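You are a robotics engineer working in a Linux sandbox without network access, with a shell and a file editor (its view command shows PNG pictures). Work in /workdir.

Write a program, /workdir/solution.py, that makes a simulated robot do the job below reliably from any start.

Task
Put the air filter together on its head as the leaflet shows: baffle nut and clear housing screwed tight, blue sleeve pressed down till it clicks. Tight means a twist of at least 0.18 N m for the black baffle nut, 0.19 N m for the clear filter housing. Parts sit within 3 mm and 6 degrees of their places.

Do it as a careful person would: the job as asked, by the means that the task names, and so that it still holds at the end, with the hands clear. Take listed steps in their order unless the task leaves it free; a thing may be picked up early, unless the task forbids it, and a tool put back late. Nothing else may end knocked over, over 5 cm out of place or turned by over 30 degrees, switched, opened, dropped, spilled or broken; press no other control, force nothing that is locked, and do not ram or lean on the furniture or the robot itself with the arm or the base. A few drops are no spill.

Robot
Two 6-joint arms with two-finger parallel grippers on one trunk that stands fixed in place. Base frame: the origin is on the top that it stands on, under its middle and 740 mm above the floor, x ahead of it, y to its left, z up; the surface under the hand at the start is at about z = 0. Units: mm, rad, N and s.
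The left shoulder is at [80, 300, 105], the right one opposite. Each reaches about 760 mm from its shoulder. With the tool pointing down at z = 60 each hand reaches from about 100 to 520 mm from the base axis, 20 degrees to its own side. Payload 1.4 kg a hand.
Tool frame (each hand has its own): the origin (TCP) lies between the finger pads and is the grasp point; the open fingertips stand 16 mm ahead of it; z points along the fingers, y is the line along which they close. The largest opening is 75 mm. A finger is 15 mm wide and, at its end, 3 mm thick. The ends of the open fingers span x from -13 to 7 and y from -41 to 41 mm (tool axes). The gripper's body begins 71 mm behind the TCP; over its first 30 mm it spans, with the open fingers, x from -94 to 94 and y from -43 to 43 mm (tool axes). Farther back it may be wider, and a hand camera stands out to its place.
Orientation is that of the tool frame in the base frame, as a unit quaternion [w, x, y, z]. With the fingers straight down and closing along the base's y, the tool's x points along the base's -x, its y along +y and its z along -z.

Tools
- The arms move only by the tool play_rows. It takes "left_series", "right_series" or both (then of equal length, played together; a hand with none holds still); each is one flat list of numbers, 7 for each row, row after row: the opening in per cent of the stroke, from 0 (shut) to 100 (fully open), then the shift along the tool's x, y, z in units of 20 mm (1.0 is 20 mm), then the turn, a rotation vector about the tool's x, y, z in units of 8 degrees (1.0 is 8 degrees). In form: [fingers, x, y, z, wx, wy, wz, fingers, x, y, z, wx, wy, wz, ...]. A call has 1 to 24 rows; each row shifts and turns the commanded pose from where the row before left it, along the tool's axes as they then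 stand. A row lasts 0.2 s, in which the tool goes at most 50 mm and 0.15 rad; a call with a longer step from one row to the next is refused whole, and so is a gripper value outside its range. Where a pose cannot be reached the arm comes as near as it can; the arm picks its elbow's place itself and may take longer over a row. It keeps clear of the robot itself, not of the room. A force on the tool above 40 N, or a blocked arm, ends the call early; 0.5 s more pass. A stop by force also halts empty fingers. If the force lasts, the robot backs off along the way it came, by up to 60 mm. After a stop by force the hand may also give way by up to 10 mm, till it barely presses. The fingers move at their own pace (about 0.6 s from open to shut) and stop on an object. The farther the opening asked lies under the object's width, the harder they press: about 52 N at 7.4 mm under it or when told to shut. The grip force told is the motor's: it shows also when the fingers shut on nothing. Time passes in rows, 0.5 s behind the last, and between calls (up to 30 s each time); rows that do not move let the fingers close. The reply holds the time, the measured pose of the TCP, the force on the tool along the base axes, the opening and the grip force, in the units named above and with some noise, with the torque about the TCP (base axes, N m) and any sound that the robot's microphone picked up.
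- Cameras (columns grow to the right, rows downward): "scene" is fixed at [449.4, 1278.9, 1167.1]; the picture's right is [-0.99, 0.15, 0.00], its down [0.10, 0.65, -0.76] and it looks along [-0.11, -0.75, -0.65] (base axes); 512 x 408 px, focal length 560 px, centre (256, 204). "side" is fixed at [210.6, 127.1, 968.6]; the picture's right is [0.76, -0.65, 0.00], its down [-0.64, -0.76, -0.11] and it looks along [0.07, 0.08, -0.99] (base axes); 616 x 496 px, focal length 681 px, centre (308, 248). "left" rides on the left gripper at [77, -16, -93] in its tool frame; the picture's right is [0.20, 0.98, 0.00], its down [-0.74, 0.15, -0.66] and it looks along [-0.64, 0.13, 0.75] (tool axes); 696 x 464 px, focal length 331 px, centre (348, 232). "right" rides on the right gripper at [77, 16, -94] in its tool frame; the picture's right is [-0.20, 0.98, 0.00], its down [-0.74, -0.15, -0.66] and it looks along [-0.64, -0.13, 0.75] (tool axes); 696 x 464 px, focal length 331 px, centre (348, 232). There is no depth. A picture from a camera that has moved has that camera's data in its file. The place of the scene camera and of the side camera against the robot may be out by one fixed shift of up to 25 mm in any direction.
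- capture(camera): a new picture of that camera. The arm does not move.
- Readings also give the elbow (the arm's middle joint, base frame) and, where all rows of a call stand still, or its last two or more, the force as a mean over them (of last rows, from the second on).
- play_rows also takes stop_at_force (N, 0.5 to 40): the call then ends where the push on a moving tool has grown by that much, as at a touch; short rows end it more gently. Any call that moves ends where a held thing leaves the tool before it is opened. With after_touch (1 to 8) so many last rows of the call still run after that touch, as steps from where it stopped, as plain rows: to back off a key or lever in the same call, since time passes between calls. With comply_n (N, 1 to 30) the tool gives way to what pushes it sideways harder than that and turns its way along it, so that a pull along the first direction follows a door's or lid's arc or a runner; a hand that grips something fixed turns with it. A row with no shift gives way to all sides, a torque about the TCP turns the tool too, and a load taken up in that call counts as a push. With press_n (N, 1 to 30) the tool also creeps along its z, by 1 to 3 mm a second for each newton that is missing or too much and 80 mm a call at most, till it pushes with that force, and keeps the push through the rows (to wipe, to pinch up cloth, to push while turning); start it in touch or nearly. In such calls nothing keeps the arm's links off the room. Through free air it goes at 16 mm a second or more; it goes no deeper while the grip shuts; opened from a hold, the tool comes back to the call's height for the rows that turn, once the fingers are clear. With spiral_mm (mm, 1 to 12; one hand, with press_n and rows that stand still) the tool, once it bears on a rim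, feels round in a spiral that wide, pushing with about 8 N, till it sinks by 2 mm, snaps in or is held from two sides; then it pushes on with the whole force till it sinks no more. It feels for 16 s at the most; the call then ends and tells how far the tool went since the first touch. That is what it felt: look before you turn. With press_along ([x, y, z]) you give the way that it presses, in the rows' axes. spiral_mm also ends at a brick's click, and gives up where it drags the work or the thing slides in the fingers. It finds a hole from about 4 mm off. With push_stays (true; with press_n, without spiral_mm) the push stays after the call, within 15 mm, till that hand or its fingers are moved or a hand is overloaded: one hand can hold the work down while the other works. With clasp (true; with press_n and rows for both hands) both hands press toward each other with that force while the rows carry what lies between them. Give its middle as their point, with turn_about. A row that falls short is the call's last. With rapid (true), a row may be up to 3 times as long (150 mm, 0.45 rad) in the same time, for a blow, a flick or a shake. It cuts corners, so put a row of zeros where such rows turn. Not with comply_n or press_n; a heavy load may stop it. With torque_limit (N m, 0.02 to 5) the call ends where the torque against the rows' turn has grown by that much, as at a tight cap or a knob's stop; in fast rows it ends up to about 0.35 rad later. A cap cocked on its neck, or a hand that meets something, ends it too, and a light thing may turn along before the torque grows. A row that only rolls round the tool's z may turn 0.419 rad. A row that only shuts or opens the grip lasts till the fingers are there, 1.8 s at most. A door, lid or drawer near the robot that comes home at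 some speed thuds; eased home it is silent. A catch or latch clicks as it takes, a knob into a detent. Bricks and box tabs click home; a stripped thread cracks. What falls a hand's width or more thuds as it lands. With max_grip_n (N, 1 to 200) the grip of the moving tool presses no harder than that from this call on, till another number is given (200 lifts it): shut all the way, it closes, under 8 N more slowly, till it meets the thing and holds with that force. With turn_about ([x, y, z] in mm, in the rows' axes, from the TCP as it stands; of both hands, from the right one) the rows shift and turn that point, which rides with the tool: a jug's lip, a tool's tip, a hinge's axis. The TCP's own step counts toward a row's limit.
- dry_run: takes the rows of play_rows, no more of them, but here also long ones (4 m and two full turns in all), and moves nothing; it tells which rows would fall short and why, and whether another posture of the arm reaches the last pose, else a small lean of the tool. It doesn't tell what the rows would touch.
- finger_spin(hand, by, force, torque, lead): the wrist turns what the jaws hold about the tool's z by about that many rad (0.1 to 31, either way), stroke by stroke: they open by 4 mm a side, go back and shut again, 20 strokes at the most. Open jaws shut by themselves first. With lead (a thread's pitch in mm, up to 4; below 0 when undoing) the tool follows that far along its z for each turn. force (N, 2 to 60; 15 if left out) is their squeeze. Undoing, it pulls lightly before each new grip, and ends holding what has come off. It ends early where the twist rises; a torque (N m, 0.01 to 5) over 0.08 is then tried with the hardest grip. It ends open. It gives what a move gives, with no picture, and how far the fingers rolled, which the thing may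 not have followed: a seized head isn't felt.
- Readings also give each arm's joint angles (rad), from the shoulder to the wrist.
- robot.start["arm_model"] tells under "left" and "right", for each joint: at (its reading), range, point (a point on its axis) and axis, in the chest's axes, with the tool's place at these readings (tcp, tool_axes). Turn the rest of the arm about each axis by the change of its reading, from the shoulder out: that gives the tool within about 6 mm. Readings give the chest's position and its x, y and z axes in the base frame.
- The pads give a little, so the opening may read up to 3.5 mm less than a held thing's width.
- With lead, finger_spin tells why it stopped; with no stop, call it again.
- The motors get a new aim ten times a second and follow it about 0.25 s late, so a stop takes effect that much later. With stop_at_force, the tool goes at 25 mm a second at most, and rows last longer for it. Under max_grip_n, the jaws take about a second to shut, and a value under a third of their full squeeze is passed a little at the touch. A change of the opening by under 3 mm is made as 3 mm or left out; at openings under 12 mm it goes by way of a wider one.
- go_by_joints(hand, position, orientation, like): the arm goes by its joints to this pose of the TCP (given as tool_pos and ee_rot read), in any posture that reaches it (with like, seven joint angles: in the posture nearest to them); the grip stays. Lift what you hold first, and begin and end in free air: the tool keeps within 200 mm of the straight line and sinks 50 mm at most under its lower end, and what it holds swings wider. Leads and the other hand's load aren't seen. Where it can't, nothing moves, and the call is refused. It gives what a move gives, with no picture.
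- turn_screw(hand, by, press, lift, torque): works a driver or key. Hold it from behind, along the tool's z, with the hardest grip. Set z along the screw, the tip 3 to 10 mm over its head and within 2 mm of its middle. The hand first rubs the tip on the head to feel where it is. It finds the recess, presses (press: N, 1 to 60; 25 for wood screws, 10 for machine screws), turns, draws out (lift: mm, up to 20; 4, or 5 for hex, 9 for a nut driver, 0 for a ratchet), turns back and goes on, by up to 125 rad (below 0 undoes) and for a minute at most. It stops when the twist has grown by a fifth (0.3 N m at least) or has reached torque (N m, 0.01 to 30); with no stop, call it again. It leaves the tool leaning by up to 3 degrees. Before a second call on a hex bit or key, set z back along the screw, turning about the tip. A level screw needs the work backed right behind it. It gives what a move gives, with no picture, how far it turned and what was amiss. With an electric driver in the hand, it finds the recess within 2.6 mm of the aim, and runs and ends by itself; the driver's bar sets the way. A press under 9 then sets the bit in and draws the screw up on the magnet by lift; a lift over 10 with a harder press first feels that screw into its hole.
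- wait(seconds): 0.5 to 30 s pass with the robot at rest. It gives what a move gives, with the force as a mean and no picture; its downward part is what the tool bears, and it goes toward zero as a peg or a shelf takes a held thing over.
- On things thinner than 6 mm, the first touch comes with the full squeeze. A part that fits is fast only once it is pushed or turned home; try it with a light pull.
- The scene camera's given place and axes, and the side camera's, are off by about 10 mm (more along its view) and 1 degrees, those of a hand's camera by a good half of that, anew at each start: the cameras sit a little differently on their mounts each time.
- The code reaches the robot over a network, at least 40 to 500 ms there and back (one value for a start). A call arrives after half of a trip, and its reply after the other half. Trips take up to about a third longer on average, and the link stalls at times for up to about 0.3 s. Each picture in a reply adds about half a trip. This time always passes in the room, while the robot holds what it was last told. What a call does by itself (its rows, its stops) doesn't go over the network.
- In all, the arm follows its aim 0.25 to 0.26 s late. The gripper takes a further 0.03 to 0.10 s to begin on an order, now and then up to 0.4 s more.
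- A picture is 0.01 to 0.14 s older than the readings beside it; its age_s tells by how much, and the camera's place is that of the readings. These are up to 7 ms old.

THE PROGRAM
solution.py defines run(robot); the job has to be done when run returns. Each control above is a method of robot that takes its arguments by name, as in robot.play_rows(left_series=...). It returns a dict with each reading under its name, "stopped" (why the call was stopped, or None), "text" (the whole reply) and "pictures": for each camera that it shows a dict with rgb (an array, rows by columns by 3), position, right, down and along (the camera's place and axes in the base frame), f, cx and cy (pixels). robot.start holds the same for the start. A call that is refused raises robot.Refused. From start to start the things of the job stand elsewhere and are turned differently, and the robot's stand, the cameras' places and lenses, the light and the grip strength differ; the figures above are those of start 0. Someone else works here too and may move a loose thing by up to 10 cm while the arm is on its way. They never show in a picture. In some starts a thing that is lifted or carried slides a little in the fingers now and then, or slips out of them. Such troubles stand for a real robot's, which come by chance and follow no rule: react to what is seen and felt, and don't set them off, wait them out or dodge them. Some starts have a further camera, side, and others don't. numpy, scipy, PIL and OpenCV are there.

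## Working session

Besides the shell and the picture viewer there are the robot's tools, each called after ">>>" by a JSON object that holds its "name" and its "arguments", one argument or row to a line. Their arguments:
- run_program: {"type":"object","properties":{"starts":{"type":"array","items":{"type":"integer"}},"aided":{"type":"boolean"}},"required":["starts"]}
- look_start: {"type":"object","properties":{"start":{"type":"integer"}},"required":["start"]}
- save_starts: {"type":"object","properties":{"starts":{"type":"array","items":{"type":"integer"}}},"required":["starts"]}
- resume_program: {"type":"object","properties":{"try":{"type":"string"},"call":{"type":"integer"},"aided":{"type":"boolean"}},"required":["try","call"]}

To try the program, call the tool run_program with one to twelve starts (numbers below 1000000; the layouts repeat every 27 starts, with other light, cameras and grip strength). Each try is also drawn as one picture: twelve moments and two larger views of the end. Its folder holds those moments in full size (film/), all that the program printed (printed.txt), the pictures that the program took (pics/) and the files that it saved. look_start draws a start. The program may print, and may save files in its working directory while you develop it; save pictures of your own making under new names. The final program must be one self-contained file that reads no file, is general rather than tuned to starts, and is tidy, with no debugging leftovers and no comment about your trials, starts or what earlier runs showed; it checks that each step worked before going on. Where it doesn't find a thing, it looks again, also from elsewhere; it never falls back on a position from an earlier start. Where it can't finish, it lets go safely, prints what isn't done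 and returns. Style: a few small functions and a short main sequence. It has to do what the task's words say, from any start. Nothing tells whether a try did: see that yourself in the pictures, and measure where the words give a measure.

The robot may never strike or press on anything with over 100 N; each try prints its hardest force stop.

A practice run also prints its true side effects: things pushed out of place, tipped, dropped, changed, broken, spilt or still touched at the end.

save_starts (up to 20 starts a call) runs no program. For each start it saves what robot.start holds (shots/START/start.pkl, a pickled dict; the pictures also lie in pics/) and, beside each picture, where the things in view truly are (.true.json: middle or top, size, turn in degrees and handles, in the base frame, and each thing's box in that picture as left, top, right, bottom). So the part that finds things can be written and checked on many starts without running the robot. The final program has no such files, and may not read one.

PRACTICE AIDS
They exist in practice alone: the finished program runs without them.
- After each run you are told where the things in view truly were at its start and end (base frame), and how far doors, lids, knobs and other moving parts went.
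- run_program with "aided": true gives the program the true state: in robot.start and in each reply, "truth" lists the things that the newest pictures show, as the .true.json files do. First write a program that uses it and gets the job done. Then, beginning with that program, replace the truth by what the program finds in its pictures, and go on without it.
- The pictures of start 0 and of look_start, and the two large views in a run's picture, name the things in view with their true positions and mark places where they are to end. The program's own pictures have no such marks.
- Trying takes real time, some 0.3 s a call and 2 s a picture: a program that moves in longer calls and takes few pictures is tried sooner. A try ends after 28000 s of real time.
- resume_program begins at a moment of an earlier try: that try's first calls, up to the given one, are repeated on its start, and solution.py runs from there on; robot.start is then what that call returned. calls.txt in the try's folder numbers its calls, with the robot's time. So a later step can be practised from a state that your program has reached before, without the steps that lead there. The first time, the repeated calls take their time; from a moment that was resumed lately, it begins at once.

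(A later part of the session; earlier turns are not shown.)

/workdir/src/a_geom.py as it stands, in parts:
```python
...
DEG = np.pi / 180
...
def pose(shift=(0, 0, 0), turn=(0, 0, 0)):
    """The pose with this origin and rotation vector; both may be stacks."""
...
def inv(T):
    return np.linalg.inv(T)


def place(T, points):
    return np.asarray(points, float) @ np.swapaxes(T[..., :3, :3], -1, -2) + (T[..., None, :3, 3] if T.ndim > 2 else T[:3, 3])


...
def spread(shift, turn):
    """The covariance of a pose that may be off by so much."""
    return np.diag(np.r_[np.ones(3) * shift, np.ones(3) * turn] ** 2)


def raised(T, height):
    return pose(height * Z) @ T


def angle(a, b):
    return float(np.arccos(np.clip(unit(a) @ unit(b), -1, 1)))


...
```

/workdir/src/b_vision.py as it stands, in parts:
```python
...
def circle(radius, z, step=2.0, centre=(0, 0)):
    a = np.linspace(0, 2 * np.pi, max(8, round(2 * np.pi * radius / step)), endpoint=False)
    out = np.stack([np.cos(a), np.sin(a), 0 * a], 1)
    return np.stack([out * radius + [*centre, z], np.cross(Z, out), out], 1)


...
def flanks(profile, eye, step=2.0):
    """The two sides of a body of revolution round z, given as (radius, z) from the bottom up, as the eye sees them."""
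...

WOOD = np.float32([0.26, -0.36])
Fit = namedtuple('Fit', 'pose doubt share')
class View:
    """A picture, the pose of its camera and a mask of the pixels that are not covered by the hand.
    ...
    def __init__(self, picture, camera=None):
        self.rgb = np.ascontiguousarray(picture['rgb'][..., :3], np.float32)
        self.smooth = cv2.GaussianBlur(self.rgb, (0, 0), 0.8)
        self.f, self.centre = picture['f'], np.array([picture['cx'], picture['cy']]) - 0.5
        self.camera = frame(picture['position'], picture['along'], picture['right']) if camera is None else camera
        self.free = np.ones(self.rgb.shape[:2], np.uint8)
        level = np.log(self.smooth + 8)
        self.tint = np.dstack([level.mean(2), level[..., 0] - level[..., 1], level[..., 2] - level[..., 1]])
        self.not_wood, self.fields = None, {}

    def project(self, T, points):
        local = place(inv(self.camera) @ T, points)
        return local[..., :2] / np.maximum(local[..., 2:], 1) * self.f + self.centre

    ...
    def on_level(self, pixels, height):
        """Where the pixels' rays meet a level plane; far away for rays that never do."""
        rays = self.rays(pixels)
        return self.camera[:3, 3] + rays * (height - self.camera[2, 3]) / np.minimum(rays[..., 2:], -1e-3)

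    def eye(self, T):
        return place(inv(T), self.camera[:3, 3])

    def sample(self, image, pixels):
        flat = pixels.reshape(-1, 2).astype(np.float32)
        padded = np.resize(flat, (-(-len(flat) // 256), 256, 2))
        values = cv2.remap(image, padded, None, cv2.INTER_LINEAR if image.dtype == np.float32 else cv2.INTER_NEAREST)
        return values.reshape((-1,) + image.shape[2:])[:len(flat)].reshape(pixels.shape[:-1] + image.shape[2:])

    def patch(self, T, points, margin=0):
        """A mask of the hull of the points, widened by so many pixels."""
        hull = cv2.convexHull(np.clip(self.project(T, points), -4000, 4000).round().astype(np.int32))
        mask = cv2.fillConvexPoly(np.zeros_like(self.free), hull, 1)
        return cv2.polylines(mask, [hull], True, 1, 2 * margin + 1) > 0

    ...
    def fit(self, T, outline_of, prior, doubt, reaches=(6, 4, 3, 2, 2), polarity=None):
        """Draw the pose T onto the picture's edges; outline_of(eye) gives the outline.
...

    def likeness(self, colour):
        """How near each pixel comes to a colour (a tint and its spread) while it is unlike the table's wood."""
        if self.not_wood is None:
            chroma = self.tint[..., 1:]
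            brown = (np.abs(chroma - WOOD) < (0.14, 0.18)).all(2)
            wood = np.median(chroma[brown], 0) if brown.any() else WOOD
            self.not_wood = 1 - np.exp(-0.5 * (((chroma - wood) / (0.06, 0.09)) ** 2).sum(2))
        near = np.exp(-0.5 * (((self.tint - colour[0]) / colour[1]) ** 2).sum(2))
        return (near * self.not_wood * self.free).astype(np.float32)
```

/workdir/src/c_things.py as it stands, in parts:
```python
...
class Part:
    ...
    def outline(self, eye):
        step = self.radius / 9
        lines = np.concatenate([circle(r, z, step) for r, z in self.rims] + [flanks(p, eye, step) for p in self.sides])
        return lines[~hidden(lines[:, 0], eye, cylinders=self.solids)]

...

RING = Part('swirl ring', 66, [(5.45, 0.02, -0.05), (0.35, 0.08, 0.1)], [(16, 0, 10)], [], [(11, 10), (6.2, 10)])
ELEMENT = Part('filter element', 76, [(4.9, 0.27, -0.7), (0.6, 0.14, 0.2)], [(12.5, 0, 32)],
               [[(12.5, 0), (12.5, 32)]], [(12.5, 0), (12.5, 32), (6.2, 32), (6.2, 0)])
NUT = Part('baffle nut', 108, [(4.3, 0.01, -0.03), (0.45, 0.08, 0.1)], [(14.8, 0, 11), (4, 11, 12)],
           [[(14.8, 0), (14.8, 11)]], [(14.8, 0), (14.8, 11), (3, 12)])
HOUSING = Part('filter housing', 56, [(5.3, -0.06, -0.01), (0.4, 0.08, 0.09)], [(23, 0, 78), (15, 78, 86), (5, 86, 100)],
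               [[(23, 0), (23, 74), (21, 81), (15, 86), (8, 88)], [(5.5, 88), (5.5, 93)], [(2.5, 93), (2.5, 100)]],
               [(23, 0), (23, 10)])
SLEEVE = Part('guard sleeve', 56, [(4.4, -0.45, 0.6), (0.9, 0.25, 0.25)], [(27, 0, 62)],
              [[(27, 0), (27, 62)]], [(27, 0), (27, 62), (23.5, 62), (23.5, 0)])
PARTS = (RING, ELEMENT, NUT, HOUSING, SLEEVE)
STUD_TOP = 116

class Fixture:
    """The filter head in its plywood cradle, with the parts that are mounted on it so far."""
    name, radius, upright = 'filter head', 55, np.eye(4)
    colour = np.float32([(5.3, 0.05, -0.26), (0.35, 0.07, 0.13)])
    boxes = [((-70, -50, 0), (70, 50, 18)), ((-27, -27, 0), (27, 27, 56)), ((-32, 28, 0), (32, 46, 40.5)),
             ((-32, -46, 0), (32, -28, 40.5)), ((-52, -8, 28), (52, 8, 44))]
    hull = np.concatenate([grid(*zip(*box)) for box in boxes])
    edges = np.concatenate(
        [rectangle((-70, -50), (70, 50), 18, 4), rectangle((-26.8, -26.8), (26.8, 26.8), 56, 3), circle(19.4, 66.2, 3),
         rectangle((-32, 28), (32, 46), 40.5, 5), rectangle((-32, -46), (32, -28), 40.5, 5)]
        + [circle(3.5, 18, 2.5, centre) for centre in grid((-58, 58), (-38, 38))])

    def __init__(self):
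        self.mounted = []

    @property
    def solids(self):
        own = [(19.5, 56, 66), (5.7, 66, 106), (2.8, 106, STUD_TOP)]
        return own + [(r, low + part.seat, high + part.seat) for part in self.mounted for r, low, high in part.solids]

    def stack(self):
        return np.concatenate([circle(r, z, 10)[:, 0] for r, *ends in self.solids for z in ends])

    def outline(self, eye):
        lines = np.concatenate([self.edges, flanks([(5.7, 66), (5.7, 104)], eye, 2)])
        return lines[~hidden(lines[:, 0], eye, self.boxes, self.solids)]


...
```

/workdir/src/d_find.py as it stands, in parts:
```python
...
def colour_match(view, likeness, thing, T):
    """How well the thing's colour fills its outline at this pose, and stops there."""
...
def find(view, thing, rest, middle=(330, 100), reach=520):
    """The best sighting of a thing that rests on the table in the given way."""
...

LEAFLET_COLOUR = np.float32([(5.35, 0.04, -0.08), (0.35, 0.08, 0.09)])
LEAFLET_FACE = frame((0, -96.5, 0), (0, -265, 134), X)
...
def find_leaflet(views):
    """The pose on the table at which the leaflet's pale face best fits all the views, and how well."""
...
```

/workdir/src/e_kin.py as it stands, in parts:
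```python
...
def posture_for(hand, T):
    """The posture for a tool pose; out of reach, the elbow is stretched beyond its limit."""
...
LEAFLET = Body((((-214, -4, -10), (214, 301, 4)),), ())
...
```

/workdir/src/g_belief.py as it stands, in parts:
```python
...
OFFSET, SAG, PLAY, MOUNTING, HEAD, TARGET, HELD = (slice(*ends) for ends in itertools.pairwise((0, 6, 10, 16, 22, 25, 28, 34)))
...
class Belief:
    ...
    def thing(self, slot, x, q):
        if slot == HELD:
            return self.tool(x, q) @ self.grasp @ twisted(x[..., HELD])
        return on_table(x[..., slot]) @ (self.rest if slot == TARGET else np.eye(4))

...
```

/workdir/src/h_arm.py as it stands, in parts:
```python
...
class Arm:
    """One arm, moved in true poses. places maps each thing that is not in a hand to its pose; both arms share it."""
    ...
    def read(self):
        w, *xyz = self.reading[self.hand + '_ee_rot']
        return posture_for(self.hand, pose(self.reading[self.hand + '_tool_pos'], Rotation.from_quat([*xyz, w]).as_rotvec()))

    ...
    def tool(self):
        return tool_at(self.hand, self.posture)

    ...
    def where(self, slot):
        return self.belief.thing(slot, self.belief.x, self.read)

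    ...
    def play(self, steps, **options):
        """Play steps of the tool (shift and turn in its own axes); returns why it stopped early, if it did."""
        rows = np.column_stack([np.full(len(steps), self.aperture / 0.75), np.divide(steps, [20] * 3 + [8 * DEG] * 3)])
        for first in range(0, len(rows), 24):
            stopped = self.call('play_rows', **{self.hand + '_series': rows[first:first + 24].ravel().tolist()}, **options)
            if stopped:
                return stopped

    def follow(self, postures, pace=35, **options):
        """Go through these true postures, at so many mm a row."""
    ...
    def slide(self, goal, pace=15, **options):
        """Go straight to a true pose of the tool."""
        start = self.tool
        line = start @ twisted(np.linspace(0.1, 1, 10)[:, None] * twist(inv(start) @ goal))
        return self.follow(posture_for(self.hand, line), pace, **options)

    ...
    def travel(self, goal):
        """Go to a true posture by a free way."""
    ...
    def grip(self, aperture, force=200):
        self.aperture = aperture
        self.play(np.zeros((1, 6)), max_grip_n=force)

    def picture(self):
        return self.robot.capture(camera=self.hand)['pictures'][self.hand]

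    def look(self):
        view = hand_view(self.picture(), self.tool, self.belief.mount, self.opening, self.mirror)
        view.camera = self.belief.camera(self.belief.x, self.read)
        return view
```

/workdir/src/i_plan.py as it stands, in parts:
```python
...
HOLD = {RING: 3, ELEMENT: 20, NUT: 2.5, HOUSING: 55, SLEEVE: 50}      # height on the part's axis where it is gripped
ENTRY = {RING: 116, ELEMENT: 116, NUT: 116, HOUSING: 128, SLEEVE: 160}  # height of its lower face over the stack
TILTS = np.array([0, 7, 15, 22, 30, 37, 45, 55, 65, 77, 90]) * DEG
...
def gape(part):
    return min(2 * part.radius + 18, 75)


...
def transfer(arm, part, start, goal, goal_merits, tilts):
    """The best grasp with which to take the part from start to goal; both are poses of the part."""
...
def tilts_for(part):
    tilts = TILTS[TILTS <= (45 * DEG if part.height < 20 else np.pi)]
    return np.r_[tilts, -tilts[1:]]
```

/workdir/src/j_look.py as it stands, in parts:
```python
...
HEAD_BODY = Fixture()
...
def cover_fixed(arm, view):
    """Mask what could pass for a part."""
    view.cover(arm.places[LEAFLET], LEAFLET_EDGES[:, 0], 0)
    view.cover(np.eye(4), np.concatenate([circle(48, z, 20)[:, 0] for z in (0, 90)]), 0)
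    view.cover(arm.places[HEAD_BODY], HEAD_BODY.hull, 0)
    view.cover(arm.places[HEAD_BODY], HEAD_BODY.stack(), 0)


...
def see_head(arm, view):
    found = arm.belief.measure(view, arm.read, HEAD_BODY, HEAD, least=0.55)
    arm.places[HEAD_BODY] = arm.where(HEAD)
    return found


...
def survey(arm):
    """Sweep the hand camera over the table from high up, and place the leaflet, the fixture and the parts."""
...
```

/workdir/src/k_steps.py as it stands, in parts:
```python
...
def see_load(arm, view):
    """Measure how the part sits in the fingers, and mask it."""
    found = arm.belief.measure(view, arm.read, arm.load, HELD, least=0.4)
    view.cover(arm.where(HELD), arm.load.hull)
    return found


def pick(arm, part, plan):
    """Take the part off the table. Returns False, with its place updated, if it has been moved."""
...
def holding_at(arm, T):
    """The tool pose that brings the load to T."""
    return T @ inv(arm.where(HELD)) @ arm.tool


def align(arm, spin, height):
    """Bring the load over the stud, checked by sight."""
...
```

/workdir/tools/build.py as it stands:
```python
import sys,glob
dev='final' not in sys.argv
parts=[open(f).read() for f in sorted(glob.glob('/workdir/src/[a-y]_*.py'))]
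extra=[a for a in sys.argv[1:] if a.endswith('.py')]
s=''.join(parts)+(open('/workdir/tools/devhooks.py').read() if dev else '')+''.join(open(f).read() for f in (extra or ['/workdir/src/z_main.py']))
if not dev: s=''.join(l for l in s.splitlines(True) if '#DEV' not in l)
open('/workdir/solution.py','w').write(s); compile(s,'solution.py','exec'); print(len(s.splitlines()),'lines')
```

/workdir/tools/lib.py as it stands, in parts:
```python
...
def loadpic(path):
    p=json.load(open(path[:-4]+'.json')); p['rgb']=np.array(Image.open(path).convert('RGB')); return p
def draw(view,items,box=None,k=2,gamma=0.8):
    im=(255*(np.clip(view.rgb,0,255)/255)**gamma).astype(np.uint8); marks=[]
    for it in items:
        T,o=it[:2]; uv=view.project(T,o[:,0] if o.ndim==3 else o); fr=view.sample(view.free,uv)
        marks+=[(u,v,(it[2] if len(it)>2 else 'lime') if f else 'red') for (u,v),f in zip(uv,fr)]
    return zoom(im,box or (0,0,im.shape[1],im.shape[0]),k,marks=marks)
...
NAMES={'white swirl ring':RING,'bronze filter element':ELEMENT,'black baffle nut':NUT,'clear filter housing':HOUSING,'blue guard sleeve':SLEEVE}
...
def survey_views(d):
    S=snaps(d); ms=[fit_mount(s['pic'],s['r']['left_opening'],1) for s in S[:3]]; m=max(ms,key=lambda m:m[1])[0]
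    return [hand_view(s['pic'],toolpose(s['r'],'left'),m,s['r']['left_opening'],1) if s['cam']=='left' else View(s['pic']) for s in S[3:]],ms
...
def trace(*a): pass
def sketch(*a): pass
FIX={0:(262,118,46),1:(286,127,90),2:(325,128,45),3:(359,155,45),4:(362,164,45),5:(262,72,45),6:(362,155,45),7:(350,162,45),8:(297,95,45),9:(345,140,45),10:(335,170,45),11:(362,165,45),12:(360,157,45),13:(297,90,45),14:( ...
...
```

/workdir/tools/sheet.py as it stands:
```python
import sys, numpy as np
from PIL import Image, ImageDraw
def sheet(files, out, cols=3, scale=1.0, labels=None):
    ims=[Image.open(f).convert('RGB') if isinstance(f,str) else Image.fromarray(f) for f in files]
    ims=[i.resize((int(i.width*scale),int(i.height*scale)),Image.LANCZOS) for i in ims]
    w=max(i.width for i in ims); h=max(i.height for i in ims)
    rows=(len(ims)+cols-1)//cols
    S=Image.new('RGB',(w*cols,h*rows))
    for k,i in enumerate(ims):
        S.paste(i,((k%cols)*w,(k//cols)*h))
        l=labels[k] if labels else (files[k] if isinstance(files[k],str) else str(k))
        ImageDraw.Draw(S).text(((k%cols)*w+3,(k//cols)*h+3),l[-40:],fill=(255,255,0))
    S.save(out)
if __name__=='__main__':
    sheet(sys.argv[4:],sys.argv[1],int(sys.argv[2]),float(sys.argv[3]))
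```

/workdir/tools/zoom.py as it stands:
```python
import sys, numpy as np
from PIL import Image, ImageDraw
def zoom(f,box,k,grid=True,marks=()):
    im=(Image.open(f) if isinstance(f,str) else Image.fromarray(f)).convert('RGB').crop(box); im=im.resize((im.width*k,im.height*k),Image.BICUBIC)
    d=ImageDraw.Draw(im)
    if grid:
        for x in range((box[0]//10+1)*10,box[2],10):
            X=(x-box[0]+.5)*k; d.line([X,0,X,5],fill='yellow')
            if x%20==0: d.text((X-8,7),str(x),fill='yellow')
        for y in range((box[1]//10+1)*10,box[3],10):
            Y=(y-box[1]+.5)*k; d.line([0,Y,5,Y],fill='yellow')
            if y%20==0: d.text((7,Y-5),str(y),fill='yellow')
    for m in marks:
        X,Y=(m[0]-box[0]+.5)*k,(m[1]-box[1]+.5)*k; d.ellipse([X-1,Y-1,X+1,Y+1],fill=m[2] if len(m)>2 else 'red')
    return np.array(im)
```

View /workdir/view/a.png

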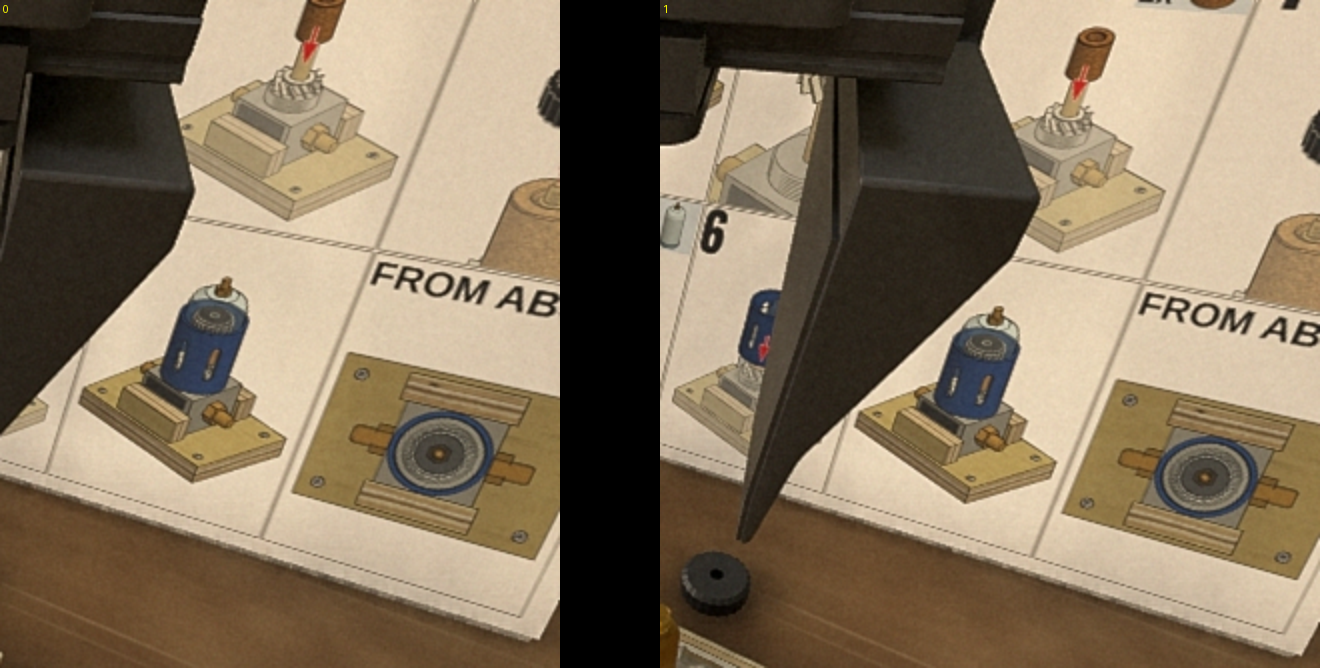

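```bash
cd /workdir && python3 - <<'E'
s=open('src/c_things.py').read()
s=s.replace("[(11, 10), (6.2, 10)]","[(12.1, 10), (6.6, 10)]")
s=s.replace("""[(12.5, 0, 32)],
               [[(12.5, 0), (12.5, 32)]], [(12.5, 0), (12.5, 32), (6.2, 32), (6.2, 0)])""","""[(12.7, 0, 32)],
               [[(12.7, 0), (12.7, 32)]], [(12.7, 0), (12.7, 32), (6.45, 32), (6.45, 0)])""")
s=s.replace("""[(14.8, 0, 11), (4, 11, 12)],
           [[(14.8, 0), (14.8, 11)]], [(14.8, 0), (14.8, 11), (3, 12)])""","""[(15.6, 0, 12)],
           [[(15.6, 0), (15.6, 11)]], [(15.6, 0), (15.2, 11.5), (2.8, 12)])""")
s=s.replace("(5.7, 66, 106), (2.8, 106, STUD_TOP)","(5.85, 66, 107), (3, 107, STUD_TOP)").replace("flanks([(5.7, 66), (5.7, 104)]","flanks([(5.85, 66), (5.85, 104)]").replace("STUD_TOP = 116","STUD_TOP = 114")
open('src/c_things.py','w').write(s)
s=open('src/i_plan.py').read()
s=s.replace("ENTRY = {RING: 116, ELEMENT: 116, NUT: 116, HOUSING: 128, SLEEVE: 160}","ENTRY = {RING: 120, ELEMENT: 120, NUT: 120, HOUSING: 128, SLEEVE: 164}")
open('src/i_plan.py','w').write(s)
s=open('src/h_arm.py').read()
s=s.replace("""    def picture(self):
""","""    def picture(self):
        _CALLS[0] += 1  #DEV
""")
open('src/h_arm.py','w').write(s)
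E
cat > tools/devhooks.py <<'E'

import pickle as _pk, os as _os, time as _time
np.set_printoptions(precision=2, suppress=True, linewidth=200)
_LOG = [None]; _N = [0]; _CALLS = [0]
def note(*a):
    if _LOG[0] is None: _LOG[0] = open('log.txt', 'w')
    print(*a, file=_LOG[0], flush=True)
def trace(arm, control, arguments):
    _CALLS[0] += 1
    r, h = arm.reading, arm.hand; T = arm.tool
    opts = ' '.join(f'{k}={np.round(v, 2)}' for k, v in arguments.items() if 'series' not in k and k not in ('hand', 'press_along', 'turn_about'))
    n = sum(len(v) // 7 for k, v in arguments.items() if 'series' in k)
    extra = {k: v for k, v in r.items() if k not in ('t', 'text', 'stopped', 'pictures', 'truth') and not k.startswith(('left_', 'right_', 'chest')) and 'joints allow' not in k}
    held = ''
    if arm.load is not None and HEAD_BODY in arm.places and arm.belief.P[HEAD, HEAD].any():
        rel = inv(arm.where(HEAD)) @ arm.where(HELD)
        if np.hypot(*rel[:2, 3]) < 30: held = 'rel %s' % rel[:3, 3].round(1)
    note(f'#{_CALLS[0]} t={r["t"]:.0f} {h[0]} {control[:6]}{n} {opts}', T[:3, 3].round(1), held, 'F', *r[h + '_force'], 'M', *r[h + '_moment'], 'op', r[h + '_opening'], r[h + '_finger_force'], (r['stopped'] or '')[:110], extra or '')
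    if control != 'play_rows':
        note('   TEXT', ' | '.join(l for l in r['text'].split('\n') if not l.startswith(('left_', 'right_', 'chest', 't:')) and 'joints allow' not in l))
def sketch(view, thing, prior, fit):
    _os.makedirs('fits', exist_ok=True)
    im = cv2.resize(view.rgb.astype(np.uint8), None, fx=2, fy=2, interpolation=cv2.INTER_CUBIC)
    for T, c in ((prior, (255, 0, 255)), (fit.pose, (0, 255, 0))):
        uv = view.project(T, thing.outline(view.eye(T))[:, 0])
        for u, f in zip(uv, view.sample(view.free, uv)):
            if np.abs(u).max() < 3000: cv2.circle(im, tuple(int(round(2 * k + .5)) for k in u), 1, c if f else (255, 0, 0), -1 if c[1] else 1) if c[1] else cv2.circle(im, tuple(int(round(2 * k + .5)) for k in u), 0, c, -1)
    name = f'fits/{_CALLS[0]:03d}_{_N[0]:03d}_{thing.name.split()[-1]}'; _N[0] += 1
    cv2.imwrite(name + '.jpg', im[..., ::-1], [1, 90])
    _pk.dump(dict(rgb=view.rgb.astype(np.uint8), f=view.f, camera=view.camera, free=np.packbits(view.free), prior=prior, pose=fit.pose, share=fit.share), open(name + '.pkl', 'wb')) if KEEP[0] else None
KEEP = [True]
def _things(): return {t.name if hasattr(t, 'name') else 'leaflet': t for t in (*PARTS, HEAD_BODY, LEAFLET)}
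def checkpoint(tag, left, **more):
    names = {id(t): n for n, t in _things().items()}
    arms = [dict(belief=a.belief.__dict__, aperture=a.aperture, load=a.load and a.load.name, **{k: v for k, v in a.__dict__.items() if k in ('ready',)}) for a in (left, left.other)]
    _pk.dump(dict(arms=arms, places={names[id(t)]: T for t, T in left.places.items()}, mounted=[p.name for p in HEAD_BODY.mounted], calls=_CALLS[0], more=more), open(f'ck_{tag}.pkl', 'wb'))
    note('CHECKPOINT', tag, 'call', _CALLS[0])
def restore(path, left):
    d, things = _pk.load(open(path, 'rb')), _things()
    left.places.update({things[n]: T for n, T in d['places'].items()})
    HEAD_BODY.mounted[:] = [things[n] for n in d['mounted']]; _CALLS[0] = d['calls']
    for a, s in zip((left, left.other), d['arms']):
        a.belief.__dict__.update(s.pop('belief')); a.load = things.get(s.pop('load')); a.__dict__.update(s)
    return d['more']
E
sed -i 's/^def sketch(\*a): pass/def sketch(*a): pass\ndef checkpoint(*a,**k): pass\n_CALLS=[0]\ndef loadfit(f):\n    d=pickle.load(open(f,"rb")); v=View(dict(rgb=d["rgb"],f=d["f"],cx=348,cy=232),d["camera"]); v.free=np.unpackbits(d["free"])[:464*696].reshape(464,696); return v,d/' tools/lib.py
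cat > /tmp/common.py <<'E'

def setup(robot):
    places = {}
    left, right = Arm(robot, 'left', places), Arm(robot, 'right', places)
    left.other, right.other = right, left
    return left, right
def down(arm): return (-arm.tool[2, :3]).tolist()
def bring(arm, part, tilts=None):
    plan = transfer(arm, part, arm.places[part], arm.places[HEAD_BODY], head_merits, tilts_for(part) if tilts is None else tilts)
    note('plan', part.name, plan.merit, 'tilt %.0f' % (angle(plan.grasp[:3, 2], -Z) / DEG))
    spin = inv(arm.places[HEAD_BODY]) @ plan.goal
    pick(arm, part, plan)
    arm.travel(posture_for(arm.hand, holding_at(arm, raised(plan.goal, ENTRY[part] + 6))))
    align(arm, spin, ENTRY[part])
    return spin
def both(arm):
    view = arm.look(); see_load(arm, view); see_head(arm, view)
    rel = inv(arm.where(HEAD)) @ arm.where(HELD)
    note('held at', rel[:3, 3], rel[:2, 2] / DEG)
def leave(arm, part):
    arm.grip(gape(part)); arm.load = None
    HEAD_BODY.mounted.append(part)
    arm.slide(raised(arm.tool, 8))
    q = arm.posture
    arm.follow((q - [0, 0.2, 0, 0, 0, 0])[None], 20)
    see_head(arm, arm.look())
E
cat /tmp/common.py > /tmp/main.py; cat >> /tmp/main.py <<'E'
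def run(robot):
    arm, right = setup(robot)
    survey(arm)
    checkpoint('survey', arm)
    for part in (RING, ELEMENT):
        spin = bring(arm, part)
        checkpoint('over_' + part.name.split()[-1], arm, spin=spin)
        arm.play(np.zeros((1, 6)), press_n=3, press_along=down(arm))
        both(arm)
        leave(arm, part)
        checkpoint('after_' + part.name.split()[-1], arm)
    spin = bring(arm, NUT, [0])
    checkpoint('over_nut', arm, spin=spin)
E
python3 tools/build.py /tmp/main.py
```

```text
1082 lines
```

>>> {"name": "run_program", "arguments": {
  "starts": [3]
}}

```text
start 3: the program crashed; ended at 64 s after 28 calls; force stops 0; side effects: none; picture: runs/012_start3/film.png
truly, at the start (base frame, mm): white swirl ring middle [560.0, 381.0, 5.0], turned 166.0 degrees; bronze filter element middle [255.0, -129.0, 16.0], turned 67.0 degrees; black baffle nut middle [236.0, 301.0, 6.0], turned 148.0 degrees; clear filter housing middle [234.0, 169.0, 23.0], turned 154.0 degrees; blue guard sleeve middle [400.0, 44.0, 31.0], turned 19.0 degrees; filter leaflet middle [619.0, -14.0, 133.0], turned -143.0 degrees
truly, at the end (base frame, mm): white swirl ring middle [560.0, 381.0, 5.0], turned 166.0 degrees; bronze filter element middle [255.0, -129.0, 16.0], turned 67.0 degrees; black baffle nut middle [236.0, 301.0, 6.0], turned 148.0 degrees; clear filter housing middle [234.0, 169.0, 23.0], turned 154.0 degrees; blue guard sleeve middle [400.0, 44.0, 31.0], turned 19.0 degrees; green pane middle [772.0, 607.0, 21.0], turned -135.0 degrees; filter leaflet middle [619.0, -14.0, 133.0], turned -143.0 degrees; white pane middle [832.0, 666.0, 21.0], turned -135.0 degrees
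Traceback (most recent call last):
  File "solution.py", line 1075, in run
    spin = bring(arm, part)
  File "solution.py", line 1055, in bring
    pick(arm, part, plan)
    ~~~~^^^^^^^^^^^^^^^^^
  File "solution.py", line 963, in pick
    raise Trouble('not there')
<run_path>.Trouble: not there
```

```bash
cd /workdir && cut -c1-200 runs/012_start3/log.txt | grep -v '^#' ; ls runs/012_start3/pics | tail -4
```

```text
mount [np.float64(0.94), np.float64(0.93), np.float64(0.93)]
  measure filter head share 0.92 [ 0.1   0.09 -8.56  1.36  1.02 -0.01] chi 1
  measure filter head share 0.90 [ 2.09  0.2  -0.47  0.04  0.05  0.13] chi 0
  measure filter head share 0.83 [-1.62  0.12 -0.26  0.03  0.15  0.01] chi 0
travel left [ 0.35 -0.23  1.88  1.16  1.49  1.62] 2 short 0
  measure filter head share 0.82 [-0.87  2.6  -1.69 -0.07  0.79  0.12] chi 5
travel left [0.38 0.07 1.54 1.38 1.48 0.2 ] 2 short 0
  measure filter head share 0.89 [-2.66 -1.67  0.08 -0.18  0.41 -0.15] chi 1
travel left [ 0.62 -0.19  1.84  1.22  1.71 -1.55] 2 short 0
  measure filter head share 0.84 [-0.05 -1.06  0.58 -0.28  0.04 -0.14] chi 1
survey swirl ring 0.91
  measure swirl ring share 0.95 [-0.86  0.24 -1.04 -0.05  0.15  0.04] chi 0
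   at [564.48 377.54   5.  ]
survey filter element 0.81
  measure filter element share 0.87 [ 1.13  0.14  0.1  -0.04  0.11  0.  ] chi 0
   at [ 254.64 -133.4    16.  ]
survey baffle nut 0.74
  measure baffle nut share 0.80 [ 1.61  2.66 -0.01 -0.   -0.01 -0.  ] chi 0
   at [237.51 301.4    6.  ]
survey filter housing 0.70
  measure filter housing share 0.86 [ 1.1   0.14  0.5   0.14 -0.19  0.04] chi 0
   at [235.92 165.96  23.  ]
survey guard sleeve 0.62
  measure guard sleeve share 0.96 [-0.52 -1.57  3.28 -0.51  0.06 -0.07] chi 2
   at [401.94  48.59  31.  ]
leaflet [620. -23.  -0.] head [361.36 155.22  44.71] offsets [ 0.   -0.45 -0.04 -0.51 -0.73 -0.12]
CHECKPOINT survey call 25
plan swirl ring -3.5845865590004333 tilt 22
travel left [-0.15  0.63  1.11  1.02  1.59  0.06] 2 short 0
hover swirl ring 0.38
033_left.json
033_left.png
038_left.json
038_left.png
```

View /workdir/runs/012_start3/pics/038_left.png

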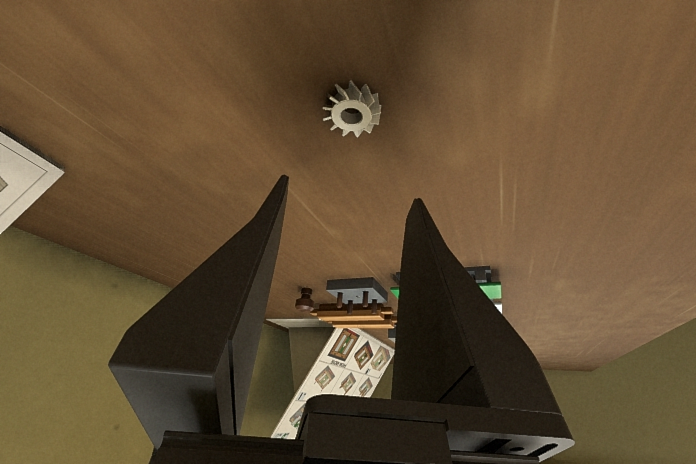

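```bash
cd /workdir && cat > /tmp/m6.py <<'E'
exec(open('tools/lib.py').read())
for f,uv in (('runs/012_start3/pics/038_left.png',(352,106)),('runs/011_start9/pics/034_left.png',None)):
    v=View(loadpic(f)); 
    s=find(v,RING,np.eye(4),v.on_level([350,110],5),100); print(s.score)
    at,n=v.trace(s.pose,RING.outline(v.eye(s.pose)))
    t=v.sample(v.tint,at-1.5*n); print(np.percentile(t,[20,50,80],axis=0))
    L=v.likeness(RING.colour); print(np.percentile(v.sample(L,at-1.5*n),70), np.percentile(v.sample(v.not_wood.astype(np.float32),at-1.5*n),70))
    ar=v.patch(s.pose,RING.hull,20)&~v.patch(s.pose,RING.hull,8); print('wood',np.median(v.tint[ar],0))
# relative statistics over the survey pictures
R={p:[] for p in PARTS}
for d in sorted(glob.glob('runs/00[78]_start*')):
    n=int(d.split('start')[1]); tr=truth(n%27); views,_=survey_views(d)
    for v in views[:5]:
        for name,p in NAMES.items():
            c=np.array(tr[name]['centre']); uv=v.project(np.eye(4),c[None])[0]
            if not(30<uv[0]<666 and 30<uv[1]<330): continue
            s=find(v,p,p.lying if p is HOUSING else p.upright,c,50)
            if s.score<0.5: continue
            at,nn=v.trace(s.pose,p.outline(v.eye(s.pose))); t=v.sample(v.tint,at-1.5*nn); L=v.sample(v.likeness(p.colour),at-1.5*nn); t=np.median(t[L>=np.median(L)],0)
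            ar=v.patch(s.pose,p.hull,14)&~v.patch(s.pose,p.hull,5)&(v.not_wood<0.7)
            if ar.sum()>30: R[p].append(np.r_[t,np.median(v.tint[ar],0),t-np.median(v.tint[ar],0)])
for p in PARTS:
    a=np.array(R[p]); print(p.name,len(a),'\n ',a.mean(0),'\n ',a.std(0),'\n ',a.min(0),'\n ',a.max(0))
E
time python3 /tmp/m6.py
```

```text
0.38842492972081677
[[ 4.24  0.06 -0.26]
 [ 5.01  0.08 -0.21]
 [ 5.14  0.11 -0.16]]
0.18443707 0.9995551
wood [ 4.11  0.29 -0.43]
0.5106873541922451
[[ 4.56  0.08 -0.26]
 [ 5.28  0.09 -0.19]
 [ 5.37  0.12 -0.17]]
0.3175215 0.9996946
wood [ 4.28  0.32 -0.47]
swirl ring 68 
  [ 5.49  0.01 -0.04  4.65  0.25 -0.33  0.84 -0.24  0.29] 
  [0.05 0.02 0.03 0.13 0.03 0.05 0.12 0.03 0.04] 
  [ 5.29 -0.03 -0.11  4.38  0.19 -0.46  0.52 -0.34  0.18] 
  [ 5.56  0.06  0.    4.97  0.34 -0.22  1.04 -0.17  0.44]
filter element 73 
  [ 4.93  0.29 -0.58  4.57  0.25 -0.34  0.36  0.03 -0.24] 
  [0.15 0.04 0.06 0.14 0.04 0.05 0.19 0.03 0.05] 
  [ 4.43  0.21 -0.79  4.2   0.16 -0.47 -0.56 -0.13 -0.44] 
  [ 5.17  0.37 -0.47  4.99  0.36 -0.24  0.55  0.13 -0.07]
baffle nut 70 
  [ 4.46  0.03 -0.04  4.62  0.25 -0.33 -0.16 -0.22  0.29] 
  [0.16 0.03 0.03 0.13 0.04 0.04 0.09 0.02 0.03] 
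  [ 4.09 -0.04 -0.12  4.34  0.19 -0.46 -0.41 -0.3   0.21] 
  [ 4.78  0.09  0.05  4.96  0.34 -0.23 -0.   -0.17  0.41]
filter housing 62 
  [ 5.13 -0.06 -0.03  4.58  0.25 -0.34  0.54 -0.31  0.31] 
  [0.14 0.03 0.02 0.17 0.04 0.05 0.18 0.03 0.05] 
  [ 4.91 -0.13 -0.07  4.24  0.16 -0.49  0.25 -0.39  0.21] 
  [ 5.49  0.    0.04  4.99  0.34 -0.22  1.09 -0.23  0.47]
guard sleeve 29 
  [ 4.44 -0.29  0.41  4.47  0.25 -0.34 -0.04 -0.53  0.76] 
  [0.27 0.06 0.05 0.16 0.04 0.05 0.33 0.08 0.07] 
  [ 3.87 -0.45  0.34  4.13  0.16 -0.43 -0.72 -0.69  0.63] 
  [ 4.83 -0.16  0.53  4.85  0.34 -0.24  0.4  -0.4   0.89]
real	0m42.586s
user	0m42.494s
sys	0m0.376s
```

```bash
cd /workdir && python3 - <<'E'
s=open('src/b_vision.py').read()
old=s[s.index("    def likeness(self, colour):"):]
new='''    def likeness(self, colour):
        """How near each pixel comes to a colour: a tint less that of the table's wood nearby, and its spread."""
        if self.contrast is None:
            level = np.log(self.smooth + 8)
            tint = np.dstack([level.mean(2), level[..., 0] - level[..., 1], level[..., 2] - level[..., 1]])
            brown = (np.abs(tint[..., 1:] - WOOD[1:]) < (0.14, 0.18)).all(2)
            tint -= np.median(tint[brown], 0) if brown.any() else WOOD
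            wood = (np.abs(tint) < (0.7, 0.09, 0.14)).all(2).astype(np.float32)[..., None]
            shade = cv2.blur(cv2.blur(np.dstack([tint * wood, wood]), (35, 35)), (35, 35))
            self.contrast = tint - shade[..., :3] / (shade[..., 3:] + 0.05)
        near = np.exp(-0.5 * (((self.contrast - colour[0]) / colour[1]) ** 2).sum(2))
        like_wood = np.exp(-0.5 * ((self.contrast[..., 1:] / np.float32([0.06, 0.09])) ** 2).sum(2))
        return near * (1 - like_wood) * self.free
'''
s=s.replace(old,new)
s=s.replace("""        level = np.log(self.smooth + 8)
        self.tint = np.dstack([level.mean(2), level[..., 0] - level[..., 1], level[..., 2] - level[..., 1]])
        self.not_wood, self.fields = None, {}""","        self.contrast, self.fields = None, {}")
s=s.replace("WOOD = np.float32([0.26, -0.36])","WOOD = np.float32([4.6, 0.26, -0.36])")
open('src/b_vision.py','w').write(s)
s=open('src/c_things.py').read()
s=s.replace("[(5.45, 0.02, -0.05), (0.35, 0.08, 0.1)]","[(0.82, -0.23, 0.27), (0.35, 0.08, 0.1)]")
s=s.replace("[(4.9, 0.27, -0.7), (0.6, 0.14, 0.2)]","[(0.35, 0.03, -0.34), (0.55, 0.12, 0.2)]")
s=s.replace("[(4.3, 0.01, -0.03), (0.45, 0.08, 0.1)]","[(-0.28, -0.23, 0.3), (0.4, 0.08, 0.1)]")
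s=s.replace("[(5.3, -0.06, -0.01), (0.4, 0.08, 0.09)]","[(0.65, -0.31, 0.32), (0.4, 0.08, 0.1)]")
s=s.replace("[(4.4, -0.45, 0.6), (0.9, 0.25, 0.25)]","[(-0.2, -0.68, 0.9), (0.9, 0.25, 0.27)]")
s=s.replace("[(5.3, 0.05, -0.26), (0.35, 0.07, 0.13)]","[(0.72, -0.2, 0.08), (0.35, 0.07, 0.13)]")
open('src/c_things.py','w').write(s)
s=open('src/d_find.py').read()
s=s.replace("[(5.35, 0.04, -0.08), (0.35, 0.08, 0.09)]","[(0.78, -0.21, 0.26), (0.35, 0.08, 0.09)]")
open('src/d_find.py','w').write(s)
E
cat > tools/eval_find.py <<'E'
exec(open('/workdir/tools/lib.py').read())
dirs=sorted(glob.glob('runs/00[78]_start*'))
k=int(sys.argv[1]) if len(sys.argv)>1 else None
for d in (dirs if k is None else dirs[k::2]):
    n=int(d.split('start')[1]); tr=truth(n%27); views,_=survey_views(d); hand=views[:5]
    F=Fixture(); sf=max((find(v,F,np.eye(4)) for v in hand),key=lambda s:s.score)
    fixed=[View(loadpic(f)) for f in glob.glob(d+'/pics/000_s*.png')]
    L,m=find_leaflet(hand+fixed); line=f'{n%27:2d} fix {sf.score:.2f} leaf {np.linalg.norm(L[:2,3]-tr["filter leaflet"]["centre"][:2]):3.0f} |'
    class A: places={LEAFLET:L@LEAFLET_FACE,HEAD_BODY:sf.pose}
    for v in hand: cover_fixed(A,v)
    for name,p in NAMES.items():
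        S=[find(v,p,p.lying if p is HOUSING else p.upright) for v in hand]
        ok=lambda s: s.pose is not None and np.linalg.norm(place(s.pose,p.height/2*Z)[:2]-tr[name]['centre'][:2])<55
        t=max([s.score for s in S if ok(s)]+[0]); f=max([s.score for s in S if not ok(s)]+[0])
        line+=f' {t:.2f}/{f:.2f}'+('!' if t<max(f,0.4) else ' ')
    print(line,flush=True)
E
(python3 tools/eval_find.py 0 > /tmp/e0 & python3 tools/eval_find.py 1 > /tmp/e1; wait); sort -n /tmp/e0 /tmp/e1
python3 - <<'E'
exec(open('/workdir/tools/lib.py').read())
for f in ('runs/012_start3/pics/038_left.png','runs/011_start9/pics/034_left.png'):
    v=View(loadpic('/workdir/'+f)); print(find(v,RING,np.eye(4),v.on_level([350,110],5),100).score)
E
```

```text
 0 fix 0.72 leaf  26 | 0.80/0.21  0.89/0.09  0.79/0.14  0.83/0.33  0.66/0.08 
 1 fix 0.76 leaf  32 | 0.95/0.41  0.76/0.34  0.78/0.35  0.74/0.23  0.63/0.00 
 2 fix 0.75 leaf   7 | 0.85/0.28  0.81/0.00  0.81/0.16  0.66/0.00  0.70/0.05 
 3 fix 0.74 leaf   7 | 0.83/0.39  0.78/0.01  0.64/0.47  0.63/0.33  0.75/0.00 
 4 fix 0.81 leaf  16 | 0.96/0.35  0.83/0.03  0.78/0.20  0.59/0.29  0.48/0.00 
 5 fix 0.64 leaf  11 | 0.48/0.30  0.84/0.06  0.67/0.36  0.78/0.16  0.74/0.06 
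 6 fix 0.80 leaf  15 | 0.88/0.27  0.81/0.12  0.79/0.20  0.62/0.07  0.57/0.00 
 7 fix 0.73 leaf  36 | 0.89/0.33  0.69/0.26  0.77/0.16  0.81/0.46  0.76/0.00 
 8 fix 0.72 leaf  25 | 0.79/0.22  0.79/0.05  0.73/0.17  0.74/0.00  0.58/0.09 
 9 fix 0.80 leaf  16 | 0.83/0.23  0.81/0.09  0.81/0.00  0.68/0.37  0.44/0.09 
10 fix 0.79 leaf  34 | 0.89/0.30  0.84/0.74  0.83/0.75  0.60/0.24  0.60/0.00 
11 fix 0.71 leaf  16 | 0.88/0.13  0.80/0.18  0.78/0.14  0.79/0.00  0.73/0.08 
12 fix 0.77 leaf  26 | 0.91/0.22  0.79/0.03  0.77/0.17  0.69/0.35  0.21/0.11!
13 fix 0.80 leaf  11 | 0.85/0.18  0.85/0.00  0.76/0.18  0.72/0.00  0.72/0.07 
14 fix 0.80 leaf  22 | 0.76/0.22  0.77/0.00  0.74/0.20  0.61/0.25  0.62/0.09 
15 fix 0.72 leaf  11 | 0.00/0.40! 0.90/0.14  0.66/0.32  0.71/0.31  0.40/0.08 
19 fix 0.68 leaf  57 | 0.00/0.29! 0.91/0.17  0.76/0.18  0.78/0.61  0.72/0.08 
20 fix 0.77 leaf  22 | 0.92/0.35  0.77/0.21  0.80/0.23  0.75/0.01  0.70/0.10 
21 fix 0.76 leaf  28 | 0.89/0.51  0.83/0.00  0.87/0.20  0.78/0.27  0.65/0.07 
22 fix 0.84 leaf  32 | 0.95/0.28  0.86/0.00  0.83/0.21  0.68/0.15  0.36/0.08!
23 fix 0.72 leaf  26 | 0.90/0.25  0.80/0.22  0.75/0.43  0.70/0.11  0.66/0.08 
24 fix 0.73 leaf  40 | 0.84/0.17  0.89/0.00  0.87/0.15  0.76/0.30  0.63/0.09 
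25 fix 0.79 leaf  11 | 0.93/0.39  0.92/0.01  0.81/0.74  0.67/0.00  0.33/0.15!
26 fix 0.32 leaf   2 | 0.29/0.29! 0.57/0.00  0.81/0.18  0.62/0.58  0.67/0.07 
0.8277292737619849
0.7674880658357365
```

```bash
cd /workdir && cat > /tmp/m7.py <<'E'
exec(open('/workdir/tools/lib.py').read())
ims=[]
for n in (120,103,106,117,123,100):
    d=glob.glob(f'runs/00[78]_start{n}')[0]; tr=truth(n%27); views,_=survey_views(d); name='blue guard sleeve' if n not in(123,100) else 'white swirl ring'; p=NAMES[name]; c=np.array(tr[name]['centre'])
    best=None
    for v in views[:5]:
        uv=v.project(np.eye(4),c[None])[0]
        if not(10<uv[0]<686 and 10<uv[1]<400): continue
        s=find(v,p,p.upright,c,60)
        if s.pose is None: ims.append(draw(v,[],(int(uv[0]-50),int(uv[1]-50),int(uv[0]+50),int(uv[1]+50)),2)); print(n,'none'); continue
        at,nn=v.trace(s.pose,p.outline(v.eye(s.pose))); cm=colour_match(v,v.likeness(p.colour),p,s.pose)
        print(n,n%27,'%.2f cm %.2f'%(s.score,cm),np.median(v.sample(v.contrast,at-1.5*nn),0))
        ims.append(draw(v,[(s.pose,p.outline(v.eye(s.pose))[::3])],(int(uv[0]-50),int(uv[1]-50),int(uv[0]+50),int(uv[1]+50)),2))
sheet(ims,'view/a.png',7)
E
python3 /tmp/m7.py
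```

```text
120 none
120 12 0.01 cm 0.00 [-0.01 -0.    0.01]
120 none
103 22 0.37 cm 0.19 [ 0.06 -0.36  0.54]
103 22 0.28 cm 0.23 [-0.71 -0.26  0.52]
103 22 0.36 cm 0.19 [-0.33 -0.33  0.54]
103 22 0.29 cm 0.11 [-0.27 -0.27  0.46]
106 25 0.21 cm 0.12 [-0.18 -0.3   0.49]
106 none
106 25 0.33 cm 0.13 [-0.04 -0.3   0.51]
106 none
117 9 0.43 cm 0.22 [ 0.43 -0.39  0.57]
117 9 0.44 cm 0.28 [-0.54 -0.37  0.53]
117 9 0.38 cm 0.16 [-0.47 -0.34  0.51]
117 none
123 none
123 15 0.78 cm 0.84 [ 0.74 -0.19  0.23]
123 15 0.70 cm 0.53 [ 0.68 -0.17  0.19]
100 19 0.25 cm 0.22 [ 0.85 -0.3   0.42]
100 19 0.28 cm 0.15 [ 0.91 -0.3   0.44]
100 19 0.57 cm 0.59 [ 0.76 -0.3   0.32]
100 19 0.43 cm 0.48 [ 0.66 -0.26  0.37]
```

View /workdir/view/a.png

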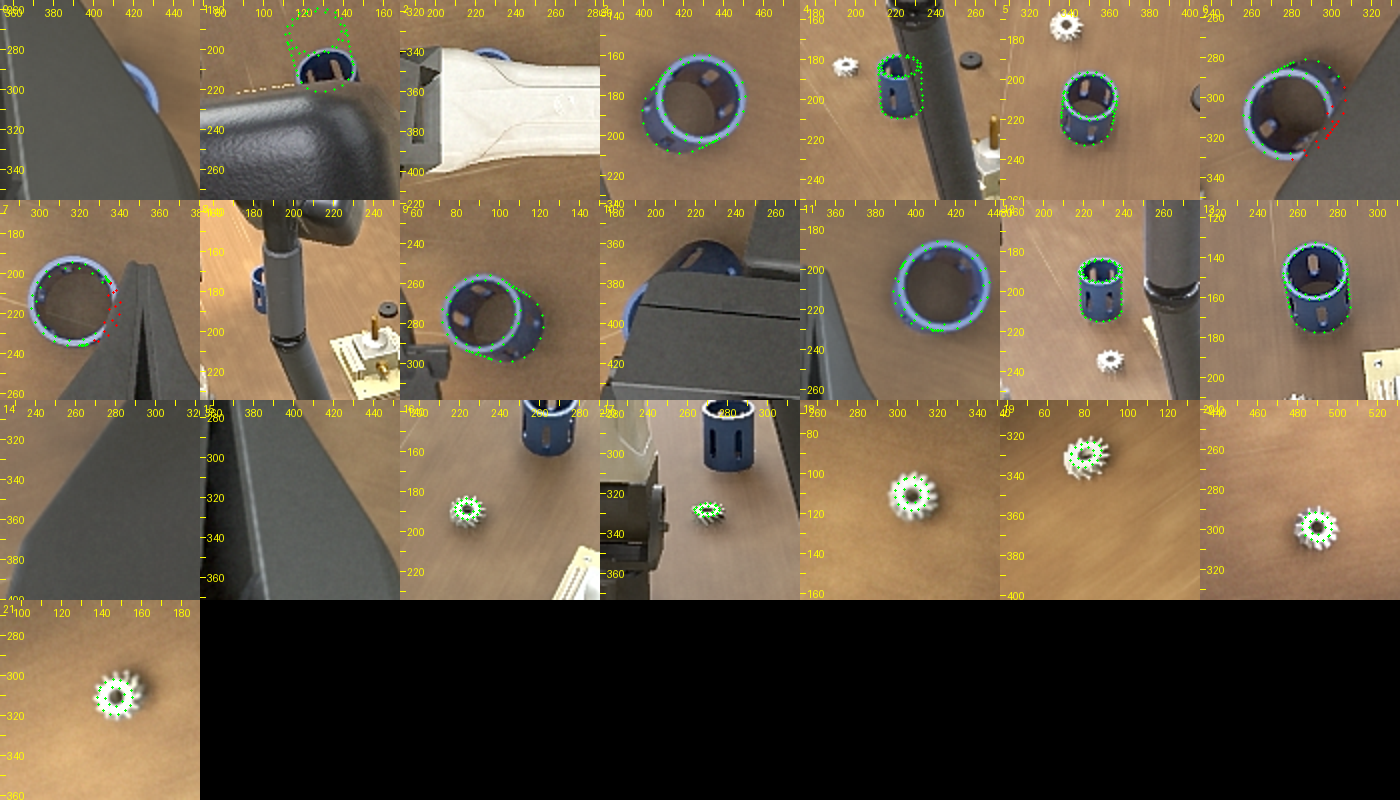

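```bash
cd /workdir && python3 - <<'E'
s=open('src/c_things.py').read()
s=s.replace("[(0.82, -0.23, 0.27), (0.35, 0.08, 0.1)]","[(0.82, -0.24, 0.3), (0.35, 0.09, 0.13)]")
s=s.replace("[(-0.2, -0.68, 0.9), (0.9, 0.25, 0.27)]","[(-0.15, -0.5, 0.7), (0.9, 0.2, 0.22)]")
open('src/c_things.py','w').write(s)
E
cat > /tmp/m8.py <<'E'
exec(open('/workdir/tools/lib.py').read())
ims=[]
for n in (123,100):
    d=glob.glob(f'runs/00[78]_start{n}')[0]; tr=truth(n%27); views,_=survey_views(d); hand=views[:5]
    F=Fixture(); sf=max((find(v,F,np.eye(4)) for v in hand),key=lambda s:s.score)
    fixed=[View(loadpic(f)) for f in glob.glob(d+'/pics/000_s*.png')]
    L,m=find_leaflet(hand+fixed)
    class A: places={LEAFLET:L@LEAFLET_FACE,HEAD_BODY:sf.pose}
    print(tr['white swirl ring']['centre'])
    for v in hand:
        cover_fixed(A,v); s=find(v,RING,np.eye(4)); print(n,'%.2f'%s.score,None if s.pose is None else s.pose[:3,3])
        v.rgb=v.rgb*(0.5+0.5*v.free[...,None]); ims.append(draw(v,[(np.eye(4),np.array([tr['white swirl ring']['centre']]))],k=1))
sheet(ims,'view/a.png',5,0.5)
E
python3 /tmp/m8.py
```

```text
[254.0, 362.0, 5.0]
123 0.18 [599.63 262.94   0.18]
123 0.24 [310.95 -74.74  -0.26]
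123 0.40 [199.35  98.02  -1.33]
123 0.11 [62.28 26.38 -0.38]
123 0.28 [129.96  41.62   0.15]
[586.0, 350.0, 5.0]
100 0.18 [649.81 146.11  -1.01]
100 0.28 [404.8   58.48   2.06]
100 0.64 [605.87 337.73   0.53]
100 0.16 [ 421.04 -126.89   -1.09]
100 0.25 [ 526.8  -227.97   -1.49]
```

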